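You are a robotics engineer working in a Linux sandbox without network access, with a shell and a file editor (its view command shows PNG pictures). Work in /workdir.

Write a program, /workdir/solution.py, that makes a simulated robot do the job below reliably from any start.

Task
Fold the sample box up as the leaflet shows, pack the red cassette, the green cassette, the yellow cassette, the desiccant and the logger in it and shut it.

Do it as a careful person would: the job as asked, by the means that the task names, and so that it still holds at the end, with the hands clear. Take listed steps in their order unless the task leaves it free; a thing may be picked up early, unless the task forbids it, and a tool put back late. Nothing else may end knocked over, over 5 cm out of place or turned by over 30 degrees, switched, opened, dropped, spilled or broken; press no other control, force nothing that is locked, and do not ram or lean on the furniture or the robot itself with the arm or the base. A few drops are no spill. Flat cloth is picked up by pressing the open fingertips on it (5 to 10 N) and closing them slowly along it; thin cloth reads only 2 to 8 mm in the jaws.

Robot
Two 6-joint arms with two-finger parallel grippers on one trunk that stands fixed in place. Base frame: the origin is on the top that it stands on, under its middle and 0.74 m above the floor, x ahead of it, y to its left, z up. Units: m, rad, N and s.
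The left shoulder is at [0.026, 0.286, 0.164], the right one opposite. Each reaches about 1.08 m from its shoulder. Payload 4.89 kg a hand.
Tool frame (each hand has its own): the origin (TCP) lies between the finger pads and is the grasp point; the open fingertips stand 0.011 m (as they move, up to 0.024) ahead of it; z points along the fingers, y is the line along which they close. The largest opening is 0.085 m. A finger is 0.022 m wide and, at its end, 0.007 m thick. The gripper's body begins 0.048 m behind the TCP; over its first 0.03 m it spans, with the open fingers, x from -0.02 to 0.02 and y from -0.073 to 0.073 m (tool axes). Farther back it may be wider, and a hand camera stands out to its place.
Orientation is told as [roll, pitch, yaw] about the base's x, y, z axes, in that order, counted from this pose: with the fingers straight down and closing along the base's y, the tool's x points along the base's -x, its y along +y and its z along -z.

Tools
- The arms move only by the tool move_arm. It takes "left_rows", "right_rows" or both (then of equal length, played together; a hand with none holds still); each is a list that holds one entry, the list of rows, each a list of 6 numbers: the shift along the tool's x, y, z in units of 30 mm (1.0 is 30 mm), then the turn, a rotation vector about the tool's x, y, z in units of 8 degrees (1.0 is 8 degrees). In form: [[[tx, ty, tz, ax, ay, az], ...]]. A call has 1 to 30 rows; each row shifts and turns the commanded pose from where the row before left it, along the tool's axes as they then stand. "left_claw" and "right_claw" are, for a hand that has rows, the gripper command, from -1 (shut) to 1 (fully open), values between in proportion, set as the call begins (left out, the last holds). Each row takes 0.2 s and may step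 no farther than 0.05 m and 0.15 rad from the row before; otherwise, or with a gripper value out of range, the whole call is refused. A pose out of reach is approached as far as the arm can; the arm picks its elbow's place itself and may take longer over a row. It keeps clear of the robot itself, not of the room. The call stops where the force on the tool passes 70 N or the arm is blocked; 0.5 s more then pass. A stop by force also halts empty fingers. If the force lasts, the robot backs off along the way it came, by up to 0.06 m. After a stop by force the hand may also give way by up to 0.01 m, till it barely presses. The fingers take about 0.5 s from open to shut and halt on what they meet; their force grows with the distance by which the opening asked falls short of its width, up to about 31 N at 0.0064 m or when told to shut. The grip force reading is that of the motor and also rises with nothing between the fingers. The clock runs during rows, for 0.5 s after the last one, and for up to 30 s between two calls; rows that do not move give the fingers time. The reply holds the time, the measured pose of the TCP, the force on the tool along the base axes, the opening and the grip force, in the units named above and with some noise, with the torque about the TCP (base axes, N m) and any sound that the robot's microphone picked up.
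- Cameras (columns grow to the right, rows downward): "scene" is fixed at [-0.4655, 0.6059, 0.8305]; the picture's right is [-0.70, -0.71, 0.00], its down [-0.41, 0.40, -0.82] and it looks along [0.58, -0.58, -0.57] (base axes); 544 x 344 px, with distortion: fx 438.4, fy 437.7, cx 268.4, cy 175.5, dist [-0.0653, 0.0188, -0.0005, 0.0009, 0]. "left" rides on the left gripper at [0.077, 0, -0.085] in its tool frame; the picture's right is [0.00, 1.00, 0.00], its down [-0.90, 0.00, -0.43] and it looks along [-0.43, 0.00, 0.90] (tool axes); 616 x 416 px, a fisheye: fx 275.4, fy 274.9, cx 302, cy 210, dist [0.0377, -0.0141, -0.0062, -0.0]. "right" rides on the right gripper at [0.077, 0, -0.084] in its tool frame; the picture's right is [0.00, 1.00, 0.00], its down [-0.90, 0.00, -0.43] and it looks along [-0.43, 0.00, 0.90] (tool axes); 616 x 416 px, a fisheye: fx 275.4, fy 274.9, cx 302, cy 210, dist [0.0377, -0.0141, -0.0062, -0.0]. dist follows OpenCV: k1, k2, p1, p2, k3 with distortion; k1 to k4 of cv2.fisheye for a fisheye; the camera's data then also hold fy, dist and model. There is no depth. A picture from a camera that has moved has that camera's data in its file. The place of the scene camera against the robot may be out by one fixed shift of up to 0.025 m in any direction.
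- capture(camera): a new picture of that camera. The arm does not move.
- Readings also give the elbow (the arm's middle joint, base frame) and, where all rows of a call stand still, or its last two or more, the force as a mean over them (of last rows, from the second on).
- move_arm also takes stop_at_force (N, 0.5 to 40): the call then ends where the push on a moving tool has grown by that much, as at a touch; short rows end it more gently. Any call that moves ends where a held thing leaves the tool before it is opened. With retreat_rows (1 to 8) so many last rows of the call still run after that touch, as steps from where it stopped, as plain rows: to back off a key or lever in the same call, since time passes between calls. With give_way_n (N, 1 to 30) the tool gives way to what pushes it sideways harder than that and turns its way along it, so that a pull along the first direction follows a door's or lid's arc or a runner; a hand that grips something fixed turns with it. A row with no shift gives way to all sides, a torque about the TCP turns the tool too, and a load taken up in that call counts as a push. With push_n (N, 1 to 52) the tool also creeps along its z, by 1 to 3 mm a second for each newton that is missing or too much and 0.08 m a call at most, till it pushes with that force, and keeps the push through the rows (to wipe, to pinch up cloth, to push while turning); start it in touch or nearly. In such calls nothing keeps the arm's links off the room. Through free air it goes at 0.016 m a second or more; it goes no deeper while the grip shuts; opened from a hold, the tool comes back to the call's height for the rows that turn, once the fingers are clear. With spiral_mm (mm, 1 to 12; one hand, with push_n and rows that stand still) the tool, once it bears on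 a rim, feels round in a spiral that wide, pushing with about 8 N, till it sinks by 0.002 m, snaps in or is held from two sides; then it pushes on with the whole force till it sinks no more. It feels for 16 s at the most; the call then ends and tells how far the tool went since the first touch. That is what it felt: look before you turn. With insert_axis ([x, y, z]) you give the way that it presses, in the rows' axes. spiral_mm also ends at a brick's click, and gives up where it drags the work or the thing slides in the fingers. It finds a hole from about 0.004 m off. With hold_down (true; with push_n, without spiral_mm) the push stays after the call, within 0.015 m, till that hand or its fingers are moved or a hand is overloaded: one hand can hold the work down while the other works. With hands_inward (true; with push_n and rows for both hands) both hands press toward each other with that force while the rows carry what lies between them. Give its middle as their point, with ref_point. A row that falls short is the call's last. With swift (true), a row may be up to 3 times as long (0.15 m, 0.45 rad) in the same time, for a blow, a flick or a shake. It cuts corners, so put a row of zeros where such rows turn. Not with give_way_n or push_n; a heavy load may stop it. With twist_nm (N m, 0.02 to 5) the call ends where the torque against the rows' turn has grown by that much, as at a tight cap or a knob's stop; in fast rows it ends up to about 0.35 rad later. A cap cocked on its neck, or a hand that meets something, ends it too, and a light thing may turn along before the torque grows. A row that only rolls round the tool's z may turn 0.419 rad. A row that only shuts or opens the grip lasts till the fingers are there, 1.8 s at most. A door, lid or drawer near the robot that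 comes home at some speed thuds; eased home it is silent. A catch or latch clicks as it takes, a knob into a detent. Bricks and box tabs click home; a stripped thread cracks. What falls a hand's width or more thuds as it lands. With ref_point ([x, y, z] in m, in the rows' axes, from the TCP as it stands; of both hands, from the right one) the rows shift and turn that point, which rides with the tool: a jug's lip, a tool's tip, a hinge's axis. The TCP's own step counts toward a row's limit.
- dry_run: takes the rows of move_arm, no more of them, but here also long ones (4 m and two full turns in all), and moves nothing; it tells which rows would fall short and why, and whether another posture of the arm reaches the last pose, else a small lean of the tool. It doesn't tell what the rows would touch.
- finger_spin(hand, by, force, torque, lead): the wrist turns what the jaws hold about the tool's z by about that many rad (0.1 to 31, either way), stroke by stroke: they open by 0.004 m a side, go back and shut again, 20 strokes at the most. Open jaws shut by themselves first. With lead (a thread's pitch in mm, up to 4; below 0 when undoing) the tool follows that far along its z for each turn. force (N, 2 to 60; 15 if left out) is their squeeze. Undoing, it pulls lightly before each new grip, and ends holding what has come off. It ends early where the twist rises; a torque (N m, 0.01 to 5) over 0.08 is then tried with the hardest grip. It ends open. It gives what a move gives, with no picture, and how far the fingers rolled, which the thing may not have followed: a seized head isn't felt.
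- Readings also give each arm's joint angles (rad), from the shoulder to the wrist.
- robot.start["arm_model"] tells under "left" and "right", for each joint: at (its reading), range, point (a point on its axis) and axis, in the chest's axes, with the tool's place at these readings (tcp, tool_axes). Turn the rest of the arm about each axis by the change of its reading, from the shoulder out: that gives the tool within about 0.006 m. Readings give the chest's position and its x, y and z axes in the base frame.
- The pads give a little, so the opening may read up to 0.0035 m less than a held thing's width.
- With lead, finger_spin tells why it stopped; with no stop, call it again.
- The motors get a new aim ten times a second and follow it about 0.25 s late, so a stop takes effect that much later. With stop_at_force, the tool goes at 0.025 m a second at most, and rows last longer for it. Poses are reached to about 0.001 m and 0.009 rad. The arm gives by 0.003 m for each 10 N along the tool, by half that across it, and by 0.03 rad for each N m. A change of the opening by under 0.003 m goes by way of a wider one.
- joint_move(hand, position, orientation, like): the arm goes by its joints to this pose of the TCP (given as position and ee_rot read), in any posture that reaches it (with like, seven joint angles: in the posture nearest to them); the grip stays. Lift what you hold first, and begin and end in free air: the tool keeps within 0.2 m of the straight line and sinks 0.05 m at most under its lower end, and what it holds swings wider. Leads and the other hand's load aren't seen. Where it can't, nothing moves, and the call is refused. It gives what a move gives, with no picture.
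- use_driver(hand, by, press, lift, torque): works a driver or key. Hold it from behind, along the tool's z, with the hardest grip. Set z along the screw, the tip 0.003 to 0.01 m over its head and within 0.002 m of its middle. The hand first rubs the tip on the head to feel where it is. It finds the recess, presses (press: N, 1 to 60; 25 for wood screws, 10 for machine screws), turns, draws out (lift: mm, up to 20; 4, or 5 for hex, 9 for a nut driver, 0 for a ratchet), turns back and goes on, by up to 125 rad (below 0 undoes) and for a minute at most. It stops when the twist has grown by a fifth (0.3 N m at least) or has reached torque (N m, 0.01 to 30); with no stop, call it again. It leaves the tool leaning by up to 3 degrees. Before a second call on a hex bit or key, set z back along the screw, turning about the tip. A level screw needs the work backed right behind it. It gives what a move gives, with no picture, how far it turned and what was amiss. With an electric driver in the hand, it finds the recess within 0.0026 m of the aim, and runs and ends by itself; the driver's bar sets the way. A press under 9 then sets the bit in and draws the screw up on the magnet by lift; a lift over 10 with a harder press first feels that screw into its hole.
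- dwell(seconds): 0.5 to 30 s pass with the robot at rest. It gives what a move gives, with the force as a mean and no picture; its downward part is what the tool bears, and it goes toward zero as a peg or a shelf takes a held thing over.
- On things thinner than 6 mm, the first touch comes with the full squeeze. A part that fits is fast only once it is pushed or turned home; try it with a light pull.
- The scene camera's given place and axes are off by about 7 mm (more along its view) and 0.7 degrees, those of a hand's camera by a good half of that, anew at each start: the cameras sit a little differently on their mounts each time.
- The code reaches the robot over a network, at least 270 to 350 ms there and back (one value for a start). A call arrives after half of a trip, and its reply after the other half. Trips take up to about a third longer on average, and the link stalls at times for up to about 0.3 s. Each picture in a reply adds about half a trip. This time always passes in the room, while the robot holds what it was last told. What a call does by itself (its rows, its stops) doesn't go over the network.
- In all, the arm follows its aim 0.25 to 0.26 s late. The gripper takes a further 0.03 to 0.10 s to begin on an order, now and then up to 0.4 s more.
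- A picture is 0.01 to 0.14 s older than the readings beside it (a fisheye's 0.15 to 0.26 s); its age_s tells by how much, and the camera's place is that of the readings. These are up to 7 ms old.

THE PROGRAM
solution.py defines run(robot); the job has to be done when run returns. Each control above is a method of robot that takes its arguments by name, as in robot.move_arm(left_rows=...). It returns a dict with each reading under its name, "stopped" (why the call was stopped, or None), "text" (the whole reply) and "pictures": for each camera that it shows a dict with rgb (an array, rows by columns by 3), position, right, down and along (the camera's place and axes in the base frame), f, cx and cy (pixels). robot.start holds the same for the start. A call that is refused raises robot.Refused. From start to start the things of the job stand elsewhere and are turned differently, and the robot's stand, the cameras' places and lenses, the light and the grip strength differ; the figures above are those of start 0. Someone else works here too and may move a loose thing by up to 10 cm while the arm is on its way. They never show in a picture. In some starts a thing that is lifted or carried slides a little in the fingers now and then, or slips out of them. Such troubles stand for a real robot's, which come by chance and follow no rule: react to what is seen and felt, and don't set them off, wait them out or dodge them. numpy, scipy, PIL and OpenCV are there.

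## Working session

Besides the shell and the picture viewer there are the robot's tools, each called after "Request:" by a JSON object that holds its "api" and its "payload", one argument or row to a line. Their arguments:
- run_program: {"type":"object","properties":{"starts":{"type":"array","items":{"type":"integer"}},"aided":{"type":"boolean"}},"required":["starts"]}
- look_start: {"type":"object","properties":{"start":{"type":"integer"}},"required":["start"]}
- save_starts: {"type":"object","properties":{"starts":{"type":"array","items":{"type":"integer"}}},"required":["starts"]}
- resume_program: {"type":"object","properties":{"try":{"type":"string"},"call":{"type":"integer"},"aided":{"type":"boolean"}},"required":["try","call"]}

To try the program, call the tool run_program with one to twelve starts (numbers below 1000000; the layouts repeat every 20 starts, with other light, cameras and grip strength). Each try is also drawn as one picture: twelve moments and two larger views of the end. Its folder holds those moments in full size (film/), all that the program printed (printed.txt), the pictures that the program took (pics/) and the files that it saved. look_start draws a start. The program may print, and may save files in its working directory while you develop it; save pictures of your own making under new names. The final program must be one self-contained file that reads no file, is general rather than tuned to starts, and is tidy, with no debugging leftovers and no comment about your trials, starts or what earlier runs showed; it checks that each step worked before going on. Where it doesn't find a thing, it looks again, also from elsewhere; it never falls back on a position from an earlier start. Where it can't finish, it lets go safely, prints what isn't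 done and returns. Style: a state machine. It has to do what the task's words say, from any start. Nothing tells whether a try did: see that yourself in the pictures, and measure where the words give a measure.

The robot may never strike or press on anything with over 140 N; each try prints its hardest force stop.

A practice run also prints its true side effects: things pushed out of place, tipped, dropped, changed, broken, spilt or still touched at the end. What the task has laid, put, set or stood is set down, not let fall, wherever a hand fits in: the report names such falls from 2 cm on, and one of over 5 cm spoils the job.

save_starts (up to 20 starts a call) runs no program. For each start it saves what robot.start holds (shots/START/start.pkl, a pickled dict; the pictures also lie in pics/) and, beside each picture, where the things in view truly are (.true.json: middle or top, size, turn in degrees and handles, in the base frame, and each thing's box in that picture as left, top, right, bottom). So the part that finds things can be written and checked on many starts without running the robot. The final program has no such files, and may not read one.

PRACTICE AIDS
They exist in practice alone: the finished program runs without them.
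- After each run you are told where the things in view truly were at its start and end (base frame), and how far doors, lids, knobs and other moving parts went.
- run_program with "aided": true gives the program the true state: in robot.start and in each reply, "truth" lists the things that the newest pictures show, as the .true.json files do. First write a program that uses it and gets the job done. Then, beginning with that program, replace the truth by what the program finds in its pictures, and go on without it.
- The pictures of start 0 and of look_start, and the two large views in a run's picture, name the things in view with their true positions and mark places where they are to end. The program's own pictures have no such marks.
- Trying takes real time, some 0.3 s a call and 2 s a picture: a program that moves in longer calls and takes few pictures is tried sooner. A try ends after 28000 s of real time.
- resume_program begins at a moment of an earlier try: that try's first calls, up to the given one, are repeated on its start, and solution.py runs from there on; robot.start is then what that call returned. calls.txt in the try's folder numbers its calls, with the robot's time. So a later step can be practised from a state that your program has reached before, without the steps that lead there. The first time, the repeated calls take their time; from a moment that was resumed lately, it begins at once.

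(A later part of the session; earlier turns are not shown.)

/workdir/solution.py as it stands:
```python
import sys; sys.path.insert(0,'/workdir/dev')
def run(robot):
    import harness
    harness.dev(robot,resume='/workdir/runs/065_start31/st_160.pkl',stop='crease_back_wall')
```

Request:
{"api": "resume_program", "payload": {
  "try": "065_start31",
  "call": 160,
  "aided": true
}}

```text
start 31: the program ran to its end; ended at 523 s after 56 calls; force stops 0; side effects: none; picture: runs/073_start31/film.png
truly, at the start (base frame, m): sample box middle [0.149, -0.244, 0.002], turned -163.0 degrees; red cassette middle [0.44, 0.359, 0.016], turned -123.0 degrees; sample box inside top [0.149, -0.246, 0.003], turned -163.0 degrees; green cassette middle [0.416, 0.028, 0.016], turned -44.0 degrees; yellow cassette middle [0.335, 0.054, 0.016], turned -41.0 degrees; desiccant middle [0.335, 0.224, 0.015], turned 68.0 degrees; logger middle [0.575, 0.084, 0.01], turned 126.0 degrees; salt pot middle [0.459, 0.115, 0.03], turned -79.0 degrees; leaflet middle [0.48, -0.339, 0.133], turned -89.0 degrees; weighing dish middle [0.579, 0.275, 0.012], turned -95.0 degrees; spare beaker middle [0.518, -0.005, 0.048], turned -93.0 degrees; sample box left back ear middle [0.283, -0.32, 0.002], turned to 0.0 degrees (shut 90.0, open 0.0); sample box left side middle [0.251, -0.213, 0.002], turned to 0.0 degrees (shut 90.0, open 0.0); sample box left lid wing middle [0.306, -0.428, 0.002], turned to 0.0 degrees (shut 90.0, open 0.0); sample box left front ear middle [0.218, -0.106, 0.002], turned to -0.0 degrees (shut 90.0, open 0.0)
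truly, at the end (base frame, m): sample box middle [0.17, -0.016, 0.002], turned -179.0 degrees; red cassette middle [0.44, 0.359, 0.016], turned -123.0 degrees; sample box inside top [0.17, -0.018, 0.003], turned -179.0 degrees; green cassette middle [0.416, 0.028, 0.016], turned -44.0 degrees; yellow cassette middle [0.335, 0.054, 0.016], turned -41.0 degrees; desiccant middle [0.335, 0.224, 0.015], turned 68.0 degrees; logger middle [0.575, 0.084, 0.01], turned 126.0 degrees; sample box wall top middle [0.169, 0.067, 0.052], turned to 87.8 degrees (shut 90.0, open 0.0); sample box left side middle [0.251, -0.015, 0.027], turned to 91.5 degrees (shut 90.0, open 0.0); sample box front wall middle [0.169, 0.07, 0.027], turned to 89.4 degrees (shut 90.0, open 0.0); sample box inner wall middle [0.169, 0.063, 0.027], turned to 91.4 degrees (shut 90.0, open 0.0); sample box left lid wing middle [0.271, -0.236, 0.002], turned to 0.0 degrees (shut 90.0, open 0.0); sample box left back ear middle [0.225, -0.101, 0.026], turned to 84.2 degrees (shut 90.0, open 0.0); sample box lid middle [0.174, -0.235, 0.002], turned to -0.0 degrees (shut 90.0, open 0.0); sample box back wall middle [0.172, -0.128, 0.002], turned to 0.0 degrees (shut 90.0, open 0.0); sample box lid flap middle [0.176, -0.336, 0.002], turned to 0.0 degrees (shut 90.0, open 0.0)
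truly, parts that move: sample box left back ear turns from 90 (shut) to 0 (open) degrees: 0 at the start, 0 to 92.1 on the way, 84.2 at the end; sample box left side turns from 90 (shut) to 0 (open) degrees: 0 at the start, 0 to 92 on the way, 91.5 at the end; sample box left lid wing turns from 90 (shut) to 0 (open) degrees: 0 at the start, 0 to 0.1 on the way, 0 at the end; sample box left front ear turns from 90 (shut) to 0 (open) degrees: -0 at the start, -0 to 102.3 on the way, 89.6 at the end; sample box front wall turns from 90 (shut) to 0 (open) degrees: 0.1 at the start, -0 to 90.4 on the way, 89.4 at the end; sample box wall top turns from 90 (shut) to 0 (open) degrees: 0.3 at the start, 0.3 to 98 on the way, 87.8 at the end; sample box lid turns from 90 (shut) to 0 (open) degrees: -0.4 at the start, -0.4 to -0 on the way, -0 at the end; sample box inner wall turns from 90 (shut) to 0 (open) degrees: -0 at the start, -0 to 110 on the way, 91.4 at the end
```

```bash
cd /workdir; grep -n "pinch_roll\|press_tabs" runs/073_start31/moves.txt | cut -c1-200; cat runs/073_start31/log.txt
```

```text
33:#194 roll_front_wall.pinch_roll l -1.4 72.2 13.4 F 0 2 0 o32.4  | B(171,-16,0) FW=89 IW=53 LBE=86 LFE=90 RBE=87 RFE=90 RS=90 WT=95
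34:#195 roll_front_wall.pinch_roll l -0.7 71.5 7.5 F 0 5 4 o32.4  | B(171,-16,0) FW=90 IW=55 LBE=86 LFE=90 LS=92 RBE=87 RFE=90 WT=96
35:#196 roll_front_wall.pinch_roll l 0.5 83.6 7.7 F 0 1 6 o9.3  | B(171,-22,1) FW=90 IW=110 LBE=92 LFE=90 LS=92 RBE=93 RFE=90 WT=70
36:#197 roll_front_wall.pinch_roll l 0.8 83.7 7.8 F 1 -2 0 o9.3  | B(170,-18,1) FW=90 IW=110 LBE=87 LFE=90 LS=92 RBE=89 RFE=90 WT=70
37:#198 roll_front_wall.pinch_roll l 0.8 83.8 7.8 F 0 -3 0 o9.3  | B(170,-18,1) FW=90 IW=110 LBE=87 LFE=90 LS=92 RBE=88 RFE=90 WT=70
38:#199 roll_front_wall.pinch_roll l 1.3 82.9 6.3 F -5 1 30 o9.3  | B(170,-17,1) FW=90 IW=109 LBE=87 LFE=90 LS=92 RBE=88 RFE=90 WT=72
39:#200 roll_front_wall.pinch_roll l 1.2 83.2 5.7 F 0 0 0 o15.2  | B(170,-17,1) FW=90 IW=101 LBE=86 LFE=90 LS=92 RBE=88 RFE=90 WT=78
40:#201 roll_front_wall.pinch_roll l 0.4 84.0 16.8 F 0 0 0 o15.2  | B(170,-17,1) FW=90 IW=101 LBE=86 LFE=90 LS=92 RBE=88 RFE=90 WT=78
41:#202 roll_front_wall.pinch_roll l 0.3 82.9 16.6 F 0 -1 0 o9.8  | B(170,-16,1) FW=90 IW=102 LBE=85 LFE=90 RBE=87 RFE=90 RS=91 WT=79
42:#203 roll_front_wall.pinch_roll l 0.8 83.1 2.3 F -1 2 18 o9.2 heard: click, click | B(170,-17,1) FW=90 IW=100 LBE=86 LFE=90 LS=92 RBE=88 RFE=90 WT=81
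43:#204 roll_front_wall.pinch_roll l 0.9 83.1 2.6 F 0 0 1 o13.9  | B(170,-17,1) FW=90 IW=98 LBE=86 LFE=90 LS=92 RBE=88 RFE=90 WT=81
44:#205 roll_front_wall.pinch_roll l 0.8 83.1 4.3 F 1 0 0 o39.6  | B(170,-17,1) FW=90 IW=98 LBE=86 LFE=90 LS=92 RBE=88 RFE=90 WT=81
45:#206 roll_front_wall.pinch_roll l 2.6 83.4 77.6 F 0 1 0 o39.6  | B(170,-17,1) FW=90 IW=98 LBE=86 LFE=90 LS=92 RBE=88 RFE=90 WT=81
46:== press_tabs
47:#207 press_tabs.come_down l 0.4 80.7 74.4 F -1 0 0 o0.2  | B(170,-17,1) FW=90 IW=98 LBE=86 LFE=90 LS=92 RBE=88 RFE=90 WT=81
49:#209 press_tabs l 0.6 77.1 51.7 F -3 -1 17 o0.2  | B(170,-17,1) FW=90 IW=92 LBE=86 LFE=90 LS=92 RBE=88 RFE=90 WT=88
50:#210 press_tabs l 1.0 77.0 85.6 F 0 -1 0 o0.2  | B(170,-16,1) FW=89 IW=91 LBE=85 LFE=90 LS=92 RBE=87 RFE=90 WT=88
51:#211 press_tabs.lift_off r 1.5 -86.3 50.9 F 1 0 0 o85.1  | B(170,-16,1) FW=89 IW=91 LBE=84 LFE=90 LS=92 RBE=86 RFE=90 WT=88
== raise_front_wall #160 t=392 LBE=88 LFE=88 LS=68 RFE=89
  #164 glance (171,-17,0) err 0.4 -1.5 0.8 
  #180 read_box (171,-18,1) err 0.8 0.4 -0.4 
== roll_front_wall #180 t=445 FW=44 IW=4 LBE=88 LFE=88 LS=68 RFE=89 WT=23
  #184 glance (170,-18,1) err 0.2 0.7 -0.3 
  #203 roll_front_wall.pinch_roll heard: click, click
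== press_tabs #206 t=503 FW=90 IW=98 LBE=86 LFE=90 LS=92 RBE=88 RFE=90 WT=81
  #216 read_box (170,-16,1) err -0.0 -2.3 0.5 BIG
END #216 FW=89 IW=91 LBE=84 LS=92 WT=88 cpu 1
```

```bash
cd /workdir; cat src/*.py > solution.py; python -m pyflakes solution.py 2>&1 | head; python -c "import ast;ast.parse(open('solution.py').read())"; cp solution.py sol_074.py
```

```text
python3.13: No module named pyflakes
```

Request:
{"api": "run_program", "payload": {
  "starts": [60,61,62,63,64,65,66,67,68,69,70,71]
}}

```text
start 60: the program ran to its end; ended at 1231 s after 527 calls; force stops 0; side effects: none; picture: runs/074_start60/film.png
truly, at the start (base frame, m): sample box middle [0.178, -0.197, 0.002], turned 173.0 degrees; red cassette middle [0.149, 0.048, 0.016], turned -90.0 degrees; sample box inside top [0.178, -0.199, 0.003], turned 173.0 degrees; green cassette middle [0.262, 0.117, 0.016], turned -131.0 degrees; yellow cassette middle [0.533, 0.096, 0.016], turned 31.0 degrees; desiccant middle [0.209, 0.038, 0.015], turned 30.0 degrees; logger middle [0.324, 0.231, 0.01], turned -144.0 degrees; leaflet middle [0.459, -0.342, 0.133], turned -88.0 degrees; weighing dish middle [0.529, 0.275, 0.012], turned -95.0 degrees; salt pot middle [0.409, 0.115, 0.03], turned -79.0 degrees; spare beaker middle [0.468, -0.005, 0.048], turned -93.0 degrees; sample box left side middle [0.284, -0.209, 0.002], turned to 0.0 degrees (shut 90.0, open 0.0); sample box left back ear middle [0.271, -0.32, 0.002], turned to 0.0 degrees (shut 90.0, open 0.0); sample box left front ear middle [0.297, -0.098, 0.002], turned to -0.0 degrees (shut 90.0, open 0.0)
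truly, at the end (base frame, m): sample box middle [0.175, 0.106, 0.002], turned 180.0 degrees; sample box wall top middle [0.175, 0.189, 0.052], turned to 89.0 degrees (shut 90.0, open 0.0); sample box lid middle [0.175, 0.098, 0.052], turned to 92.5 degrees (shut 90.0, open 0.0); sample box lid flap middle [0.175, 0.181, 0.031], turned to 87.1 degrees (shut 90.0, open 0.0); sample box left lid wing middle [0.251, 0.102, 0.032], turned to 91.0 degrees (shut 90.0, open 0.0); sample box front wall middle [0.175, 0.192, 0.027], turned to 89.4 degrees (shut 90.0, open 0.0); sample box inner wall middle [0.175, 0.185, 0.027], turned to 90.2 degrees (shut 90.0, open 0.0); sample box left side middle [0.256, 0.106, 0.027], turned to 89.2 degrees (shut 90.0, open 0.0); sample box back wall middle [0.175, 0.018, 0.027], turned to 87.5 degrees (shut 90.0, open 0.0); salt pot middle [0.409, 0.115, 0.03], turned -79.0 degrees; sample box right side middle [0.093, 0.106, 0.027], turned to 90.4 degrees (shut 90.0, open 0.0); spare beaker middle [0.468, -0.005, 0.048], turned -93.0 degrees; leaflet middle [0.459, -0.342, 0.133], turned -88.0 degrees; weighing dish middle [0.529, 0.275, 0.012], turned -95.0 degrees
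truly, parts that move: sample box left side turns from 90 (shut) to 0 (open) degrees: 0 at the start, 0 to 129.8 on the way, 89.2 at the end; sample box left back ear turns from 90 (shut) to 0 (open) degrees: 0 at the start, 0 to 162.3 on the way, 89.4 at the end; sample box left front ear turns from 90 (shut) to 0 (open) degrees: -0 at the start, -0 to 163.5 on the way, 89.6 at the end; sample box front wall turns from 90 (shut) to 0 (open) degrees: -0 at the start, -0 to 90.5 on the way, 89.4 at the end; sample box wall top turns from 90 (shut) to 0 (open) degrees: -0 at the start, -0 to 98.4 on the way, 89 at the end; sample box inner wall turns from 90 (shut) to 0 (open) degrees: 0 at the start, 0 to 109.3 on the way, 90.2 at the end; sample box right side turns from 90 (shut) to 0 (open) degrees: 0 at the start, 0 to 128.1 on the way, 90.4 at the end; sample box back wall turns from 90 (shut) to 0 (open) degrees: -0 at the start, -0.2 to 90.5 on the way, 87.5 at the end
The box is folded, packed and shut.

start 61: the program ran to its end; ended at 1135 s after 484 calls; force stops 0; side effects: none; picture: runs/074_start61/film.png
truly, at the start (base frame, m): sample box middle [0.104, -0.228, 0.002], turned -178.0 degrees; red cassette middle [0.287, 0.042, 0.016], turned 123.0 degrees; sample box inside top [0.104, -0.23, 0.003], turned -178.0 degrees; green cassette middle [0.532, 0.114, 0.016], turned -6.0 degrees; yellow cassette middle [0.54, 0.029, 0.016], turned 153.0 degrees; desiccant middle [0.445, 0.213, 0.015], turned -14.0 degrees; logger middle [0.331, 0.227, 0.01], turned -66.0 degrees; spare beaker middle [0.468, -0.055, 0.048], turned -93.0 degrees; weighing dish middle [0.529, 0.225, 0.012], turned -95.0 degrees; leaflet middle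 [0.391, -0.446, 0.133], turned -92.0 degrees; salt pot middle [0.409, 0.065, 0.03], turned -79.0 degrees; sample box left side middle [0.211, -0.224, 0.002], turned to 0.0 degrees (shut 90.0, open 0.0); sample box left front ear middle [0.206, -0.112, 0.002], turned to -0.0 degrees (shut 90.0, open 0.0); sample box left back ear middle [0.215, -0.335, 0.002], turned to 0.0 degrees (shut 90.0, open 0.0)
truly, at the end (base frame, m): sample box middle [0.173, 0.103, 0.002], turned -180.0 degrees; sample box wall top middle [0.173, 0.187, 0.051], turned to 91.7 degrees (shut 90.0, open 0.0); sample box lid flap middle [0.173, 0.179, 0.032], turned to 87.3 degrees (shut 90.0, open 0.0); sample box lid middle [0.173, 0.096, 0.052], turned to 92.3 degrees (shut 90.0, open 0.0); sample box left lid wing middle [0.249, 0.1, 0.032], turned to 91.1 degrees (shut 90.0, open 0.0); sample box front wall middle [0.173, 0.19, 0.027], turned to 89.4 degrees (shut 90.0, open 0.0); sample box inner wall middle [0.173, 0.183, 0.027], turned to 87.5 degrees (shut 90.0, open 0.0); sample box left side middle [0.255, 0.103, 0.027], turned to 89.5 degrees (shut 90.0, open 0.0); sample box back wall middle [0.173, 0.016, 0.027], turned to 87.4 degrees (shut 90.0, open 0.0); spare beaker middle [0.468, -0.055, 0.048], turned -93.0 degrees; salt pot middle [0.409, 0.065, 0.03], turned -79.0 degrees; sample box right side middle [0.091, 0.103, 0.027], turned to 89.4 degrees (shut 90.0, open 0.0); weighing dish middle [0.529, 0.225, 0.012], turned -95.0 degrees; leaflet middle [0.391, -0.446, 0.133], turned -92.0 degrees
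truly, parts that move: sample box left side turns from 90 (shut) to 0 (open) degrees: 0 at the start, 0 to 131.2 on the way, 89.5 at the end; sample box left front ear turns from 90 (shut) to 0 (open) degrees: -0 at the start, -0 to 163.3 on the way, 89.6 at the end; sample box left back ear turns from 90 (shut) to 0 (open) degrees: 0 at the start, 0 to 164 on the way, 89.4 at the end; sample box front wall turns from 90 (shut) to 0 (open) degrees: -0 at the start, -0 to 90.5 on the way, 89.4 at the end; sample box wall top turns from 90 (shut) to 0 (open) degrees: -0 at the start, -0 to 98.3 on the way, 91.7 at the end; sample box inner wall turns from 90 (shut) to 0 (open) degrees: 0 at the start, 0 to 108.6 on the way, 87.5 at the end; sample box right front ear turns from 90 (shut) to 0 (open) degrees: -0 at the start, -0 to 166.6 on the way, 89.6 at the end; sample box right side turns from 90 (shut) to 0 (open) degrees: 0 at the start, 0 to 129 on the way, 89.4 at the end
The box is folded, packed and shut.

start 62: the program ran to its end; ended at 1259 s after 545 calls; force stops 0; side effects: none; picture: runs/074_start62/film.png
truly, at the start (base frame, m): sample box middle [0.162, -0.084, 0.002], turned -180.0 degrees; red cassette middle [0.579, 0.252, 0.016], turned 159.0 degrees; sample box inside top [0.162, -0.086, 0.003], turned -180.0 degrees; green cassette middle [0.603, 0.17, 0.016], turned -23.0 degrees; yellow cassette middle [0.258, 0.168, 0.016], turned -113.0 degrees; desiccant middle [0.336, -0.142, 0.015], turned -75.0 degrees; logger middle [0.449, 0.303, 0.01], turned 104.0 degrees; leaflet middle [0.513, -0.252, 0.133], turned -87.0 degrees; spare beaker middle [0.518, 0.095, 0.048], turned -93.0 degrees; weighing dish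 middle [0.579, 0.375, 0.012], turned -95.0 degrees; sample box left side middle [0.269, -0.083, 0.002], turned to 0.0 degrees (shut 90.0, open 0.0); salt pot middle [0.459, 0.215, 0.03], turned -79.0 degrees; sample box left back ear middle [0.27, -0.195, 0.002], turned to 0.0 degrees (shut 90.0, open 0.0); sample box left front ear middle [0.268, 0.029, 0.002], turned to -0.0 degrees (shut 90.0, open 0.0); sample box left lid wing middle [0.26, -0.305, 0.002], turned to 0.0 degrees (shut 90.0, open 0.0); sample box back wall middle [0.163, -0.196, 0.002], turned to -0.0 degrees (shut 90.0, open 0.0)
truly, at the end (base frame, m): sample box middle [0.175, 0.103, 0.002], turned -180.0 degrees; sample box wall top middle [0.175, 0.186, 0.052], turned to 90.0 degrees (shut 90.0, open 0.0); sample box lid middle [0.175, 0.095, 0.051], turned to 92.9 degrees (shut 90.0, open 0.0); sample box lid flap middle [0.175, 0.178, 0.03], turned to 86.8 degrees (shut 90.0, open 0.0); sample box left lid wing middle [0.252, 0.099, 0.031], turned to 91.7 degrees (shut 90.0, open 0.0); sample box front wall middle [0.175, 0.189, 0.027], turned to 89.4 degrees (shut 90.0, open 0.0); sample box inner wall middle [0.175, 0.182, 0.027], turned to 89.2 degrees (shut 90.0, open 0.0); sample box left side middle [0.257, 0.103, 0.027], turned to 89.6 degrees (shut 90.0, open 0.0); sample box back wall middle [0.176, 0.015, 0.027], turned to 87.5 degrees (shut 90.0, open 0.0); sample box right lid wing middle [0.099, 0.098, 0.031], turned to 91.8 degrees (shut 90.0, open 0.0); salt pot middle [0.459, 0.215, 0.03], turned -79.0 degrees; sample box right side middle [0.093, 0.102, 0.027], turned to 89.3 degrees (shut 90.0, open 0.0); leaflet middle [0.513, -0.252, 0.133], turned -87.0 degrees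; spare beaker middle [0.518, 0.095, 0.048], turned -93.0 degrees
truly, parts that move: sample box left side turns from 90 (shut) to 0 (open) degrees: 0 at the start, 0 to 128.6 on the way, 89.6 at the end; sample box left back ear turns from 90 (shut) to 0 (open) degrees: 0 at the start, 0 to 163 on the way, 89.4 at the end; sample box left front ear turns from 90 (shut) to 0 (open) degrees: -0 at the start, -0 to 163.9 on the way, 89.6 at the end; sample box left lid wing turns from 90 (shut) to 0 (open) degrees: 0 at the start, 0 to 157 on the way, 91.7 at the end; sample box back wall turns from 90 (shut) to 0 (open) degrees: -0 at the start, -0.7 to 90.5 on the way, 87.5 at the end; sample box inner wall turns from 90 (shut) to 0 (open) degrees: 0 at the start, 0 to 108.7 on the way, 89.2 at the end; sample box wall top turns from 90 (shut) to 0 (open) degrees: -0 at the start, -0 to 98 on the way, 90 at the end; sample box right side turns from 90 (shut) to 0 (open) degrees: 0 at the start, 0 to 127.3 on the way, 89.3 at the end
The box is folded, packed and shut.

start 63: the program ran to its end; ended at 1231 s after 518 calls; force stops 0; side effects: none; picture: runs/074_start63/film.png
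truly, at the start (base frame, m): sample box middle [0.064, -0.205, 0.002], turned -155.0 degrees; red cassette middle [0.364, 0.279, 0.016], turned 63.0 degrees; sample box inside top [0.065, -0.206, 0.003], turned -155.0 degrees; green cassette middle [0.541, 0.096, 0.016], turned 143.0 degrees; yellow cassette middle [0.27, -0.067, 0.016], turned -111.0 degrees; desiccant middle [0.362, 0.21, 0.015], turned -169.0 degrees; logger middle [0.095, 0.057, 0.01], turned -163.0 degrees; spare beaker middle [0.468, -0.055, 0.048], turned -93.0 degrees; weighing dish middle [0.529, 0.225, 0.012], turned -95.0 degrees; leaflet middle [0.449, -0.354, 0.133], turned -98.0 degrees; salt pot middle [0.409, 0.065, 0.03], turned -79.0 degrees; sample box left back ear middle [0.208, -0.261, 0.002], turned to 0.0 degrees (shut 90.0, open 0.0); sample box left side middle [0.161, -0.16, 0.002], turned to -0.0 degrees (shut 90.0, open 0.0); sample box left lid wing middle [0.245, -0.365, 0.002], turned to 0.0 degrees (shut 90.0, open 0.0); sample box left front ear middle [0.114, -0.058, 0.002], turned to -0.0 degrees (shut 90.0, open 0.0)
truly, at the end (base frame, m): sample box middle [0.173, 0.102, 0.002], turned -180.0 degrees; sample box wall top middle [0.173, 0.186, 0.052], turned to 87.4 degrees (shut 90.0, open 0.0); sample box lid flap middle [0.173, 0.177, 0.031], turned to 87.2 degrees (shut 90.0, open 0.0); sample box lid middle [0.173, 0.095, 0.052], turned to 92.5 degrees (shut 90.0, open 0.0); sample box left lid wing middle [0.249, 0.099, 0.032], turned to 94.8 degrees (shut 90.0, open 0.0); sample box inner wall middle [0.173, 0.182, 0.027], turned to 91.8 degrees (shut 90.0, open 0.0); sample box front wall middle [0.173, 0.189, 0.027], turned to 89.4 degrees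 (shut 90.0, open 0.0); sample box left side middle [0.255, 0.103, 0.027], turned to 89.3 degrees (shut 90.0, open 0.0); sample box back wall middle [0.174, 0.014, 0.027], turned to 87.5 degrees (shut 90.0, open 0.0); spare beaker middle [0.468, -0.055, 0.048], turned -93.0 degrees; sample box right lid wing middle [0.097, 0.098, 0.032], turned to 91.2 degrees (shut 90.0, open 0.0); salt pot middle [0.409, 0.065, 0.03], turned -79.0 degrees; sample box right side middle [0.092, 0.101, 0.027], turned to 89.5 degrees (shut 90.0, open 0.0); leaflet middle [0.449, -0.354, 0.133], turned -98.0 degrees; weighing dish middle [0.529, 0.225, 0.012], turned -95.0 degrees
truly, parts that move: sample box left back ear turns from 90 (shut) to 0 (open) degrees: 0 at the start, 0 to 162.4 on the way, 89.4 at the end; sample box left side turns from 90 (shut) to 0 (open) degrees: -0 at the start, -0 to 128.4 on the way, 89.3 at the end; sample box left lid wing turns from 90 (shut) to 0 (open) degrees: 0 at the start, 0 to 162.5 on the way, 94.8 at the end; sample box left front ear turns from 90 (shut) to 0 (open) degrees: -0 at the start, -0 to 163.9 on the way, 89.6 at the end; sample box back wall turns from 90 (shut) to 0 (open) degrees: -0 at the start, -0.2 to 90.5 on the way, 87.5 at the end; sample box front wall turns from 90 (shut) to 0 (open) degrees: -0 at the start, -0.3 to 90.5 on the way, 89.4 at the end; sample box wall top turns from 90 (shut) to 0 (open) degrees: -0 at the start, -0 to 97.7 on the way, 87.4 at the end; sample box inner wall turns from 90 (shut) to 0 (open) degrees: 0 at the start, 0 to 109 on the way, 91.8 at the end
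The box is folded, packed and shut.

start 64: the program ran to its end; ended at 1446 s after 631 calls; force stops 0; side effects: none; picture: runs/074_start64/film.png
truly, at the start (base frame, m): sample box middle [0.066, -0.204, 0.002], turned 135.0 degrees; red cassette middle [0.115, 0.13, 0.016], turned -46.0 degrees; sample box inside top [0.065, -0.206, 0.003], turned 135.0 degrees; green cassette middle [0.396, 0.325, 0.016], turned -2.0 degrees; yellow cassette middle [0.235, 0.053, 0.016], turned 36.0 degrees; desiccant middle [0.243, -0.073, 0.015], turned 76.0 degrees; logger middle [0.203, 0.183, 0.01], turned 169.0 degrees; leaflet middle [0.405, -0.261, 0.133], turned -83.0 degrees; salt pot middle [0.359, 0.165, 0.03], turned -79.0 degrees; spare beaker middle [0.418, 0.045, 0.048], turned -93.0 degrees; weighing dish middle [0.479, 0.325, 0.012], turned -95.0 degrees; sample box left front ear middle [0.221, -0.199, 0.002], turned to -0.0 degrees (shut 90.0, open 0.0); sample box inner wall middle [0.184, -0.085, 0.002], turned to -0.0 degrees (shut 90.0, open 0.0); sample box wall top middle [0.165, -0.105, 0.002], turned to -0.0 degrees (shut 90.0, open 0.0); sample box front wall middle [0.145, -0.125, 0.002], turned to -0.0 degrees (shut 90.0, open 0.0); sample box left side middle [0.142, -0.279, 0.002], turned to -0.0 degrees (shut 90.0, open 0.0)
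truly, at the end (base frame, m): sample box middle [0.182, -0.063, 0.002], turned 179.0 degrees; red cassette middle [0.35, 0.4, 0.016], turned -44.0 degrees; sample box inside top [0.182, -0.065, 0.003], turned 179.0 degrees; green cassette middle [0.396, 0.325, 0.016], turned -2.0 degrees; yellow cassette middle [0.44, 0.232, 0.016], turned 35.0 degrees; logger middle [0.318, 0.291, 0.01], turned 75.0 degrees; sample box inner wall middle [0.183, 0.032, 0.055], turned to 76.4 degrees (shut 90.0, open 0.0); sample box wall top middle [0.184, 0.055, 0.044], turned to 33.2 degrees (shut 90.0, open 0.0); sample box left front ear middle [0.242, 0.02, 0.032], turned to 89.2 degrees (shut 90.0, open 0.0); sample box right back ear middle [0.118, -0.158, 0.032], turned to 62.7 degrees (shut 90.0, open 0.0); sample box right front ear middle [0.124, 0.02, 0.033], turned to 91.8 degrees (shut 90.0, open 0.0); sample box front wall middle [0.183, 0.039, 0.021], turned to 51.6 degrees (shut 90.0, open 0.0); sample box left back ear middle [0.243, -0.156, 0.032], turned to 70.1 degrees (shut 90.0, open 0.0); sample box back wall middle [0.181, -0.175, 0.002], turned to -0.1 degrees (shut 90.0, open 0.0); sample box right side middle [0.095, -0.062, 0.026], turned to 76.0 degrees (shut 90.0, open 0.0); sample box left side middle [0.269, -0.064, 0.026], turned to 77.3 degrees (shut 90.0, open 0.0)
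truly, parts that move: sample box left front ear turns from 90 (shut) to 0 (open) degrees: -0 at the start, -0 to 161.6 on the way, 89.2 at the end; sample box inner wall turns from 90 (shut) to 0 (open) degrees: -0 at the start, -0.8 to 137.1 on the way, 76.4 at the end; sample box wall top turns from 90 (shut) to 0 (open) degrees: -0 at the start, -0 to 60 on the way, 33.2 at the end; sample box front wall turns from 90 (shut) to 0 (open) degrees: -0 at the start, -0.1 to 90.7 on the way, 51.6 at the end; sample box left side turns from 90 (shut) to 0 (open) degrees: -0 at the start, -0 to 131 on the way, 77.3 at the end; sample box right front ear turns from 90 (shut) to 0 (open) degrees: -0 at the start, -0 to 165.4 on the way, 91.8 at the end; sample box right side turns from 90 (shut) to 0 (open) degrees: 0 at the start, 0 to 129 on the way, 76 at the end; sample box back wall turns from 90 (shut) to 0 (open) degrees: -0 at the start, -1.7 to 3.4 on the way, -0.1 at the end
raise_front_wall: not folded far enough: front wall
raise_front_wall: the edge slips off the fingers
press_tabs: the tabs have not clicked home
press_tabs: the tabs have not clicked home
press_tabs: the tabs have not clicked home
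press_tabs: the tabs have not clicked home
press_tabs: the tabs have not clicked home
Not done: press tabs and what follows it.

start 65: the program ran to its end; ended at 1241 s after 536 calls; force stops 0; side effects: none; picture: runs/074_start65/film.png
truly, at the start (base frame, m): sample box middle [0.081, -0.169, 0.002], turned -168.0 degrees; red cassette middle [0.284, -0.01, 0.016], turned -62.0 degrees; sample box inside top [0.081, -0.17, 0.003], turned -168.0 degrees; green cassette middle [0.214, 0.284, 0.016], turned 166.0 degrees; yellow cassette middle [0.249, 0.138, 0.016], turned 109.0 degrees; desiccant middle [0.325, 0.304, 0.015], turned 77.0 degrees; logger middle [0.456, 0.255, 0.01], turned 86.0 degrees; spare beaker middle [0.468, 0.045, 0.048], turned -93.0 degrees; weighing dish middle [0.529, 0.325, 0.012], turned -95.0 degrees; salt pot middle [0.409, 0.165, 0.03], turned -79.0 degrees; leaflet middle [0.404, -0.357, 0.133], turned -96.0 degrees; sample box left front ear middle [0.162, -0.037, 0.002], turned to -0.0 degrees (shut 90.0, open 0.0); sample box left side middle [0.186, -0.147, 0.002], turned to 0.0 degrees (shut 90.0, open 0.0); sample box left back ear middle [0.208, -0.256, 0.002], turned to 0.0 degrees (shut 90.0, open 0.0)
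truly, at the end (base frame, m): sample box wall top middle [0.176, 0.195, 0.052], turned to 90.4 degrees (shut 90.0, open 0.0); sample box lid flap middle [0.176, 0.187, 0.03], turned to 86.8 degrees (shut 90.0, open 0.0); sample box lid middle [0.176, 0.105, 0.051], turned to 92.9 degrees (shut 90.0, open 0.0); sample box front wall middle [0.176, 0.199, 0.027], turned to 89.4 degrees (shut 90.0, open 0.0); sample box inner wall middle [0.176, 0.191, 0.027], turned to 88.8 degrees (shut 90.0, open 0.0); sample box left lid wing middle [0.252, 0.107, 0.032], turned to 92.3 degrees (shut 90.0, open 0.0); sample box left side middle [0.257, 0.111, 0.027], turned to 89.9 degrees (shut 90.0, open 0.0); sample box back wall middle [0.175, 0.024, 0.027], turned to 87.5 degrees (shut 90.0, open 0.0); salt pot middle [0.409, 0.165, 0.03], turned -79.0 degrees; sample box right side middle [0.094, 0.112, 0.027], turned to 89.5 degrees (shut 90.0, open 0.0); spare beaker middle [0.468, 0.045, 0.048], turned -93.0 degrees; leaflet middle [0.404, -0.357, 0.133], turned -96.0 degrees; weighing dish middle [0.529, 0.325, 0.012], turned -95.0 degrees
truly, parts that move: sample box left front ear turns from 90 (shut) to 0 (open) degrees: -0 at the start, -0 to 164.5 on the way, 89.6 at the end; sample box left side turns from 90 (shut) to 0 (open) degrees: 0 at the start, 0 to 129.1 on the way, 89.9 at the end; sample box left back ear turns from 90 (shut) to 0 (open) degrees: 0 at the start, 0 to 164.1 on the way, 89.4 at the end; sample box back wall turns from 90 (shut) to 0 (open) degrees: -0 at the start, -0.5 to 90.5 on the way, 87.5 at the end; sample box front wall turns from 90 (shut) to 0 (open) degrees: -0 at the start, -0 to 90.5 on the way, 89.4 at the end; sample box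 left lid wing turns from 90 (shut) to 0 (open) degrees: 0 at the start, 0 to 157.8 on the way, 92.3 at the end; sample box wall top turns from 90 (shut) to 0 (open) degrees: -0 at the start, -0.8 to 98.3 on the way, 90.4 at the end; sample box inner wall turns from 90 (shut) to 0 (open) degrees: 0 at the start, -0.5 to 110 on the way, 88.8 at the end
The box is folded, packed and shut.

start 66: the program ran to its end; ended at 1252 s after 529 calls; force stops 0; side effects: none; picture: runs/074_start66/film.png
truly, at the start (base frame, m): sample box middle [0.204, -0.178, 0.002], turned 179.0 degrees; red cassette middle [0.38, -0.075, 0.016], turned 38.0 degrees; sample box inside top [0.204, -0.18, 0.003], turned 179.0 degrees; green cassette middle [0.573, 0.102, 0.016], turned 92.0 degrees; yellow cassette middle [0.341, 0.034, 0.016], turned 37.0 degrees; desiccant middle [0.226, 0.145, 0.015], turned -10.0 degrees; logger middle [0.345, 0.146, 0.01], turned 6.0 degrees; leaflet middle [0.512, -0.348, 0.133], turned -84.0 degrees; weighing dish middle [0.579, 0.275, 0.012], turned -95.0 degrees; salt pot middle [0.459, 0.115, 0.03], turned -79.0 degrees; spare beaker middle [0.518, -0.005, 0.048], turned -93.0 degrees; sample box left back ear middle [0.309, -0.292, 0.002], turned to 0.0 degrees (shut 90.0, open 0.0); sample box left side middle [0.311, -0.18, 0.002], turned to 0.0 degrees (shut 90.0, open 0.0); sample box left lid wing middle [0.296, -0.402, 0.002], turned to 0.0 degrees (shut 90.0, open 0.0)
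truly, at the end (base frame, m): sample box middle [0.173, 0.107, 0.002], turned -179.0 degrees; sample box wall top middle [0.172, 0.19, 0.051], turned to 91.5 degrees (shut 90.0, open 0.0); sample box lid middle [0.173, 0.1, 0.051], turned to 92.8 degrees (shut 90.0, open 0.0); sample box left lid wing middle [0.25, 0.104, 0.032], turned to 92.4 degrees (shut 90.0, open 0.0); sample box lid flap middle [0.173, 0.182, 0.03], turned to 86.8 degrees (shut 90.0, open 0.0); sample box front wall middle [0.172, 0.194, 0.027], turned to 89.4 degrees (shut 90.0, open 0.0); sample box left side middle [0.255, 0.108, 0.027], turned to 89.5 degrees (shut 90.0, open 0.0); sample box inner wall middle [0.173, 0.187, 0.027], turned to 87.7 degrees (shut 90.0, open 0.0); sample box back wall middle [0.174, 0.019, 0.027], turned to 87.5 degrees (shut 90.0, open 0.0); sample box right side middle [0.092, 0.106, 0.027], turned to 90.0 degrees (shut 90.0, open 0.0); salt pot middle [0.459, 0.115, 0.03], turned -79.0 degrees; spare beaker middle [0.518, -0.005, 0.048], turned -93.0 degrees; leaflet middle [0.512, -0.348, 0.133], turned -84.0 degrees; weighing dish middle [0.579, 0.275, 0.012], turned -95.0 degrees
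truly, parts that move: sample box left back ear turns from 90 (shut) to 0 (open) degrees: 0 at the start, 0 to 162.8 on the way, 89.4 at the end; sample box left side turns from 90 (shut) to 0 (open) degrees: 0 at the start, 0 to 128.6 on the way, 89.5 at the end; sample box left lid wing turns from 90 (shut) to 0 (open) degrees: 0 at the start, 0 to 158.1 on the way, 92.4 at the end; sample box left front ear turns from 90 (shut) to 0 (open) degrees: -0 at the start, -0 to 162.4 on the way, 89.6 at the end; sample box front wall turns from 90 (shut) to 0 (open) degrees: -0 at the start, -0 to 90.5 on the way, 89.4 at the end; sample box wall top turns from 90 (shut) to 0 (open) degrees: -0 at the start, -1 to 99 on the way, 91.5 at the end; sample box inner wall turns from 90 (shut) to 0 (open) degrees: 0 at the start, -0.9 to 108.4 on the way, 87.7 at the end; sample box back wall turns from 90 (shut) to 0 (open) degrees: -0 at the start, -0.2 to 90.5 on the way, 87.5 at the end
The box is folded, packed and shut.

start 67: the simulator could not run this start; take another

start 68: the program ran to its end; ended at 1226 s after 531 calls; force stops 0; side effects: none; picture: runs/074_start68/film.png
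truly, at the start (base frame, m): sample box middle [0.102, -0.197, 0.002], turned 147.0 degrees; red cassette middle [0.184, 0.078, 0.016], turned 101.0 degrees; sample box inside top [0.101, -0.199, 0.003], turned 147.0 degrees; green cassette middle [0.499, -0.08, 0.016], turned 1.0 degrees; yellow cassette middle [0.249, 0.035, 0.016], turned -70.0 degrees; desiccant middle [0.344, 0.053, 0.015], turned -1.0 degrees; logger middle [0.217, 0.262, 0.01], turned -44.0 degrees; weighing dish middle [0.529, 0.275, 0.012], turned -95.0 degrees; salt pot middle [0.409, 0.115, 0.03], turned -79.0 degrees; leaflet middle [0.427, -0.352, 0.133], turned -81.0 degrees; spare beaker middle [0.468, -0.005, 0.048], turned -93.0 degrees
truly, at the end (base frame, m): sample box middle [0.175, 0.106, 0.002], turned 180.0 degrees; sample box wall top middle [0.176, 0.189, 0.052], turned to 89.2 degrees (shut 90.0, open 0.0); sample box lid flap middle [0.176, 0.181, 0.031], turned to 87.2 degrees (shut 90.0, open 0.0); sample box lid middle [0.175, 0.099, 0.052], turned to 92.4 degrees (shut 90.0, open 0.0); sample box left lid wing middle [0.251, 0.101, 0.032], turned to 92.0 degrees (shut 90.0, open 0.0); sample box front wall middle [0.176, 0.193, 0.027], turned to 89.4 degrees (shut 90.0, open 0.0); sample box inner wall middle [0.176, 0.185, 0.027], turned to 90.0 degrees (shut 90.0, open 0.0); sample box left side middle [0.257, 0.105, 0.027], turned to 89.2 degrees (shut 90.0, open 0.0); sample box back wall middle [0.175, 0.018, 0.027], turned to 87.5 degrees (shut 90.0, open 0.0); salt pot middle [0.409, 0.115, 0.03], turned -79.0 degrees; sample box right lid wing middle [0.099, 0.102, 0.032], turned to 92.5 degrees (shut 90.0, open 0.0); spare beaker middle [0.468, -0.005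, 0.048], turned -93.0 degrees; sample box right side middle [0.093, 0.106, 0.027], turned to 89.2 degrees (shut 90.0, open 0.0); leaflet middle [0.427, -0.352, 0.133], turned -81.0 degrees; weighing dish middle [0.529, 0.275, 0.012], turned -95.0 degrees
truly, parts that move: sample box left front ear turns from 90 (shut) to 0 (open) degrees: -0 at the start, -0 to 162.7 on the way, 89.6 at the end; sample box wall top turns from 90 (shut) to 0 (open) degrees: -0 at the start, -0 to 98.4 on the way, 89.2 at the end; sample box inner wall turns from 90 (shut) to 0 (open) degrees: -0 at the start, -0 to 109.2 on the way, 90 at the end; sample box front wall turns from 90 (shut) to 0 (open) degrees: -0 at the start, -0 to 90.5 on the way, 89.4 at the end; sample box left side turns from 90 (shut) to 0 (open) degrees: -0 at the start, -0 to 129.5 on the way, 89.2 at the end; sample box right front ear turns from 90 (shut) to 0 (open) degrees: -0 at the start, -0 to 163.7 on the way, 89.6 at the end; sample box right side turns from 90 (shut) to 0 (open) degrees: 0 at the start, 0 to 129.1 on the way, 89.2 at the end; sample box back wall turns from 90 (shut) to 0 (open) degrees: -0 at the start, -0.3 to 90.5 on the way, 87.5 at the end
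The box is folded, packed and shut.

start 69: the program ran to its end; ended at 1152 s after 480 calls; force stops 0; side effects: none; picture: runs/074_start69/film.png
truly, at the start (base frame, m): sample box middle [0.145, -0.22, 0.002], turned 149.0 degrees; red cassette middle [0.35, 0.124, 0.016], turned -92.0 degrees; sample box inside top [0.145, -0.221, 0.003], turned 149.0 degrees; green cassette middle [0.596, 0.092, 0.016], turned 143.0 degrees; yellow cassette middle [0.147, 0.195, 0.016], turned 81.0 degrees; desiccant middle [0.315, 0.053, 0.015], turned -166.0 degrees; logger middle [0.482, 0.265, 0.01], turned 132.0 degrees; spare beaker middle [0.518, -0.005, 0.048], turned -93.0 degrees; leaflet middle [0.439, -0.299, 0.133], turned -97.0 degrees; weighing dish middle [0.579, 0.275, 0.012], turned -95.0 degrees; salt pot middle [0.459, 0.115, 0.03], turned -79.0 degrees; sample box left front ear middle [0.295, -0.179, 0.002], turned to -0.0 degrees (shut 90.0, open 0.0); sample box inner wall middle [0.232, -0.076, 0.002], turned to -0.0 degrees (shut 90.0, open 0.0); sample box wall top middle [0.218, -0.1, 0.002], turned to -0.0 degrees (shut 90.0, open 0.0); sample box left side middle [0.237, -0.275, 0.002], turned to -0.0 degrees (shut 90.0, open 0.0); sample box front wall middle [0.203, -0.124, 0.002], turned to -0.0 degrees (shut 90.0, open 0.0)
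truly, at the end (base frame, m): sample box middle [0.177, 0.108, 0.002], turned 179.0 degrees; sample box wall top middle [0.177, 0.192, 0.052], turned to 88.1 degrees (shut 90.0, open 0.0); sample box lid middle [0.177, 0.101, 0.051], turned to 92.6 degrees (shut 90.0, open 0.0); sample box lid flap middle [0.177, 0.183, 0.031], turned to 87.0 degrees (shut 90.0, open 0.0); sample box left lid wing middle [0.252, 0.104, 0.032], turned to 93.5 degrees (shut 90.0, open 0.0); sample box inner wall middle [0.177, 0.188, 0.027], turned to 91.1 degrees (shut 90.0, open 0.0); sample box front wall middle [0.177, 0.195, 0.027], turned to 89.4 degrees (shut 90.0, open 0.0); sample box left side middle [0.258, 0.107, 0.027], turned to 89.7 degrees (shut 90.0, open 0.0); sample box back wall middle [0.176, 0.02, 0.027], turned to 87.5 degrees (shut 90.0, open 0.0); sample box right side middle [0.095, 0.109, 0.027], turned to 89.3 degrees (shut 90.0, open 0.0); leaflet middle [0.439, -0.299, 0.133], turned -97.0 degrees; salt pot middle [0.459, 0.115, 0.03], turned -79.0 degrees; spare beaker middle [0.518, -0.005, 0.048], turned -93.0 degrees; weighing dish middle [0.579, 0.275, 0.012], turned -95.0 degrees
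truly, parts that move: sample box left front ear turns from 90 (shut) to 0 (open) degrees: -0 at the start, -0 to 163.1 on the way, 89.6 at the end; sample box inner wall turns from 90 (shut) to 0 (open) degrees: -0 at the start, -0.8 to 109.7 on the way, 91.1 at the end; sample box wall top turns from 90 (shut) to 0 (open) degrees: -0 at the start, -1 to 98 on the way, 88.1 at the end; sample box left side turns from 90 (shut) to 0 (open) degrees: -0 at the start, -0 to 128.5 on the way, 89.7 at the end; sample box front wall turns from 90 (shut) to 0 (open) degrees: -0 at the start, -0.1 to 90.8 on the way, 89.4 at the end; sample box right front ear turns from 90 (shut) to 0 (open) degrees: -0 at the start, -0 to 167 on the way, 89.6 at the end; sample box right side turns from 90 (shut) to 0 (open) degrees: 0 at the start, 0 to 125.9 on the way, 89.3 at the end; sample box back wall turns from 90 (shut) to 0 (open) degrees: -0 at the start, -0.7 to 90.5 on the way, 87.5 at the end
The box is folded, packed and shut.

start 70: the program ran to its end; ended at 1281 s after 554 calls; force stops 0; side effects: none; picture: runs/074_start70/film.png
truly, at the start (base frame, m): sample box middle [0.2, -0.25, 0.002], turned 177.0 degrees; red cassette middle [0.479, 0.24, 0.016], turned 9.0 degrees; sample box inside top [0.2, -0.252, 0.003], turned 177.0 degrees; green cassette middle [0.296, 0.186, 0.016], turned 145.0 degrees; yellow cassette middle [0.265, -0.022, 0.016], turned 72.0 degrees; desiccant middle [0.304, 0.11, 0.015], turned 74.0 degrees; logger middle [0.556, 0.135, 0.01], turned -51.0 degrees; leaflet middle [0.454, -0.285, 0.133], turned -90.0 degrees; spare beaker middle [0.518, -0.005, 0.048], turned -93.0 degrees; weighing dish middle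 [0.579, 0.275, 0.012], turned -95.0 degrees; salt pot middle [0.459, 0.115, 0.03], turned -79.0 degrees; sample box left front ear middle [0.313, -0.144, 0.002], turned to -0.0 degrees (shut 90.0, open 0.0); sample box left side middle [0.307, -0.256, 0.002], turned to 0.0 degrees (shut 90.0, open 0.0); sample box left back ear middle [0.301, -0.367, 0.002], turned to 0.0 degrees (shut 90.0, open 0.0); sample box front wall middle [0.206, -0.139, 0.002], turned to -0.0 degrees (shut 90.0, open 0.0); sample box wall top middle [0.208, -0.11, 0.002], turned to -0.0 degrees (shut 90.0, open 0.0)
truly, at the end (base frame, m): sample box wall top middle [0.176, 0.186, 0.052], turned to 89.2 degrees (shut 90.0, open 0.0); sample box lid middle [0.175, 0.095, 0.05], turned to 93.5 degrees (shut 90.0, open 0.0); sample box left lid wing middle [0.252, 0.098, 0.031], turned to 90.9 degrees (shut 90.0, open 0.0); sample box lid flap middle [0.175, 0.177, 0.028], turned to 86.3 degrees (shut 90.0, open 0.0); sample box front wall middle [0.176, 0.189, 0.027], turned to 89.4 degrees (shut 90.0, open 0.0); sample box inner wall middle [0.176, 0.182, 0.027], turned to 89.9 degrees (shut 90.0, open 0.0); sample box left side middle [0.257, 0.102, 0.027], turned to 89.6 degrees (shut 90.0, open 0.0); sample box back wall middle [0.175, 0.014, 0.027], turned to 87.5 degrees (shut 90.0, open 0.0); leaflet middle [0.454, -0.285, 0.133], turned -90.0 degrees; sample box right side middle [0.094, 0.102, 0.027], turned to 89.4 degrees (shut 90.0, open 0.0); salt pot middle [0.459, 0.115, 0.03], turned -79.0 degrees; spare beaker middle [0.514, -0.007, 0.048], turned -95.0 degrees; weighing dish middle [0.579, 0.275, 0.012], turned -95.0 degrees
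truly, parts that move: sample box left front ear turns from 90 (shut) to 0 (open) degrees: -0 at the start, -0 to 163.9 on the way, 89.6 at the end; sample box left side turns from 90 (shut) to 0 (open) degrees: 0 at the start, 0 to 126.6 on the way, 89.6 at the end; sample box left back ear turns from 90 (shut) to 0 (open) degrees: 0 at the start, 0 to 163.5 on the way, 89.4 at the end; sample box front wall turns from 90 (shut) to 0 (open) degrees: -0 at the start, -0 to 90.5 on the way, 89.4 at the end; sample box wall top turns from 90 (shut) to 0 (open) degrees: -0 at the start, -0 to 98.8 on the way, 89.2 at the end; sample box inner wall turns from 90 (shut) to 0 (open) degrees: 0 at the start, 0 to 109.2 on the way, 89.9 at the end; sample box right front ear turns from 90 (shut) to 0 (open) degrees: -0 at the start, -0 to 164.4 on the way, 89.6 at the end; sample box back wall turns from 90 (shut) to 0 (open) degrees: -0 at the start, -0.4 to 90.5 on the way, 87.5 at the end
square_the_blank: a pose is out of reach
The box is folded, packed and shut.

start 71: the program ran to its end; ended at 1122 s after 480 calls; force stops 0; side effects: none; picture: runs/074_start71/film.png
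truly, at the start (base frame, m): sample box middle [0.149, -0.244, 0.002], turned -163.0 degrees; red cassette middle [0.44, 0.359, 0.016], turned -123.0 degrees; sample box inside top [0.149, -0.246, 0.003], turned -163.0 degrees; green cassette middle [0.416, 0.028, 0.016], turned -44.0 degrees; yellow cassette middle [0.335, 0.054, 0.016], turned -41.0 degrees; desiccant middle [0.335, 0.224, 0.015], turned 68.0 degrees; logger middle [0.575, 0.084, 0.01], turned 126.0 degrees; leaflet middle [0.48, -0.339, 0.133], turned -89.0 degrees; salt pot middle [0.459, 0.115, 0.03], turned -79.0 degrees; weighing dish middle [0.579, 0.275, 0.012], turned -95.0 degrees; spare beaker middle [0.518, -0.005, 0.048], turned -93.0 degrees; sample box left side middle [0.251, -0.213, 0.002], turned to 0.0 degrees (shut 90.0, open 0.0); sample box left back ear middle [0.283, -0.32, 0.002], turned to 0.0 degrees (shut 90.0, open 0.0); sample box left front ear middle [0.218, -0.106, 0.002], turned to -0.0 degrees (shut 90.0, open 0.0); sample box left lid wing middle [0.306, -0.428, 0.002], turned to 0.0 degrees (shut 90.0, open 0.0); sample box back wall middle [0.182, -0.351, 0.002], turned to -0.0 degrees (shut 90.0, open 0.0)
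truly, at the end (base frame, m): sample box middle [0.174, 0.107, 0.002], turned 180.0 degrees; sample box wall top middle [0.174, 0.19, 0.052], turned to 87.3 degrees (shut 90.0, open 0.0); sample box lid middle [0.174, 0.1, 0.051], turned to 92.6 degrees (shut 90.0, open 0.0); sample box lid flap middle [0.174, 0.182, 0.031], turned to 87.1 degrees (shut 90.0, open 0.0); sample box left lid wing middle [0.25, 0.103, 0.032], turned to 93.4 degrees (shut 90.0, open 0.0); sample box inner wall middle [0.174, 0.187, 0.027], turned to 91.9 degrees (shut 90.0, open 0.0); sample box front wall middle [0.174, 0.194, 0.027], turned to 89.4 degrees (shut 90.0, open 0.0); sample box left side middle [0.256, 0.107, 0.027], turned to 89.4 degrees (shut 90.0, open 0.0); sample box back wall middle [0.174, 0.019, 0.027], turned to 87.5 degrees (shut 90.0, open 0.0); sample box right lid wing middle [0.098, 0.103, 0.032], turned to 93.3 degrees (shut 90.0, open 0.0); sample box right side middle [0.093, 0.107, 0.027], turned to 90.4 degrees (shut 90.0, open 0.0); salt pot middle [0.459, 0.115, 0.03], turned -79.0 degrees; spare beaker middle [0.518, -0.005, 0.048], turned -93.0 degrees; leaflet middle [0.48, -0.339, 0.133], turned -89.0 degrees; weighing dish middle [0.579, 0.275, 0.012], turned -95.0 degrees
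truly, parts that move: sample box left side turns from 90 (shut) to 0 (open) degrees: 0 at the start, 0 to 129.5 on the way, 89.4 at the end; sample box left back ear turns from 90 (shut) to 0 (open) degrees: 0 at the start, 0 to 163.1 on the way, 89.4 at the end; sample box left front ear turns from 90 (shut) to 0 (open) degrees: -0 at the start, -0 to 161.5 on the way, 89.6 at the end; sample box left lid wing turns from 90 (shut) to 0 (open) degrees: 0 at the start, 0 to 159.6 on the way, 93.4 at the end; sample box back wall turns from 90 (shut) to 0 (open) degrees: -0 at the start, -0.1 to 90.5 on the way, 87.5 at the end; sample box front wall turns from 90 (shut) to 0 (open) degrees: -0 at the start, -0 to 90.5 on the way, 89.4 at the end; sample box wall top turns from 90 (shut) to 0 (open) degrees: -0 at the start, -0 to 98.9 on the way, 87.3 at the end; sample box inner wall turns from 90 (shut) to 0 (open) degrees: 0 at the start, 0 to 109.1 on the way, 91.9 at the end
The box is folded, packed and shut.
```

```bash
cd /workdir; ls runs/074_start64 runs/074_start67 2>&1| head -30; ls runs/074_start64/pics | wc -l; ls runs/074_start64/pics | head -8; head -c 1500 runs/074_start64/calls.txt; sed -n 200,215p runs/074_start64/calls.txt | cut -c1-250
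```

```text
ls: cannot access 'runs/074_start67': No such file or directory
runs/074_start64:
calls.txt
film
film.png
pics
printed.txt
solution.py
144
000_left.json
000_left.png
000_right.json
000_right.png
000_scene.json
000_scene.png
003_right.json
003_right.png
1 2.3 s move_arm
2 4.6 s move_arm
3 5.0 s capture
4 9.8 s move_arm
5 10.2 s capture
6 14.3 s move_arm
7 14.6 s capture
8 19.1 s move_arm
9 22.2 s move_arm
10 22.6 s capture
11 27.5 s move_arm
12 27.8 s capture
13 31.9 s move_arm
14 32.3 s capture
15 38.3 s move_arm
16 38.7 s capture
17 42.9 s move_arm
18 43.2 s capture
19 46.5 s move_arm
20 46.9 s capture
21 49.4 s move_arm
22 49.8 s capture
23 53.2 s move_arm
24 53.6 s capture
25 56.9 s move_arm
26 57.3 s capture
27 60.6 s move_arm
28 61.0 s capture
29 65.8 s move_arm
30 66.2 s capture
31 67.8 s dry_run
32 68.9 s move_arm
33 72.6 s move_arm
34 72.9 s capture
35 74.4 s move_arm
36 78.9 s move_arm
37 81.0 s move_arm
38 81.5 s dry_run
39 83.1 s move_arm
40 87.4 s move_arm
41 88.9 s move_arm
42 92.8 s move_arm
43 94.8 s move_arm
44 96.3 s move_arm
45 96.9 s dry_run
46 98.2 s move_arm
47 102.7 s move_arm
48 103.1 s capture
49 104.6 s move_arm
50 109.1 s move_arm
51 111.2 s move_arm
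52 111.7 s dry_run
53 113.4 s move_arm
54 116.9 s move_arm
55 118.4 s move_arm
56 122.2 s move_arm
57 124.3 s move_arm
58 125.8 s move_arm
59 126.5 s dry_run
60 127.8 s move_arm
61 132.3 s move_arm
62 132.6 s capture
63 134.2 s move_arm
64 138.7 s move_arm
65 140.7 s move_arm
66 141.2 s dry_run
67 142.9 s move_arm
68 146.4 s move_arm
69 147.9 s move_arm
70 151.7 s move_arm
71 153.8 s move_arm
72 155.3 s move_arm
73 155.7 s dry_run
74 157.0 s move_arm
75 160.7 s move_arm
76 161.2 s capture
77 162.7 s move_arm
78 167.1 s move_arm
79 169.2 s move_arm
80 1200 474.5 s move_arm
201 476.2 s move_arm
202 476.6 s capture
203 477.2 s capture
204 481.5 s move_arm
205 484.9 s move_arm
206 487.4 s move_arm
207 487.8 s capture
208 491.9 s move_arm
209 495.1 s move_arm
210 500.3 s move_arm
211 503.1 s move_arm
212 505.7 s move_arm
213 508.9 s move_arm
214 514.2 s move_arm
215 517.0 s move_arm
```

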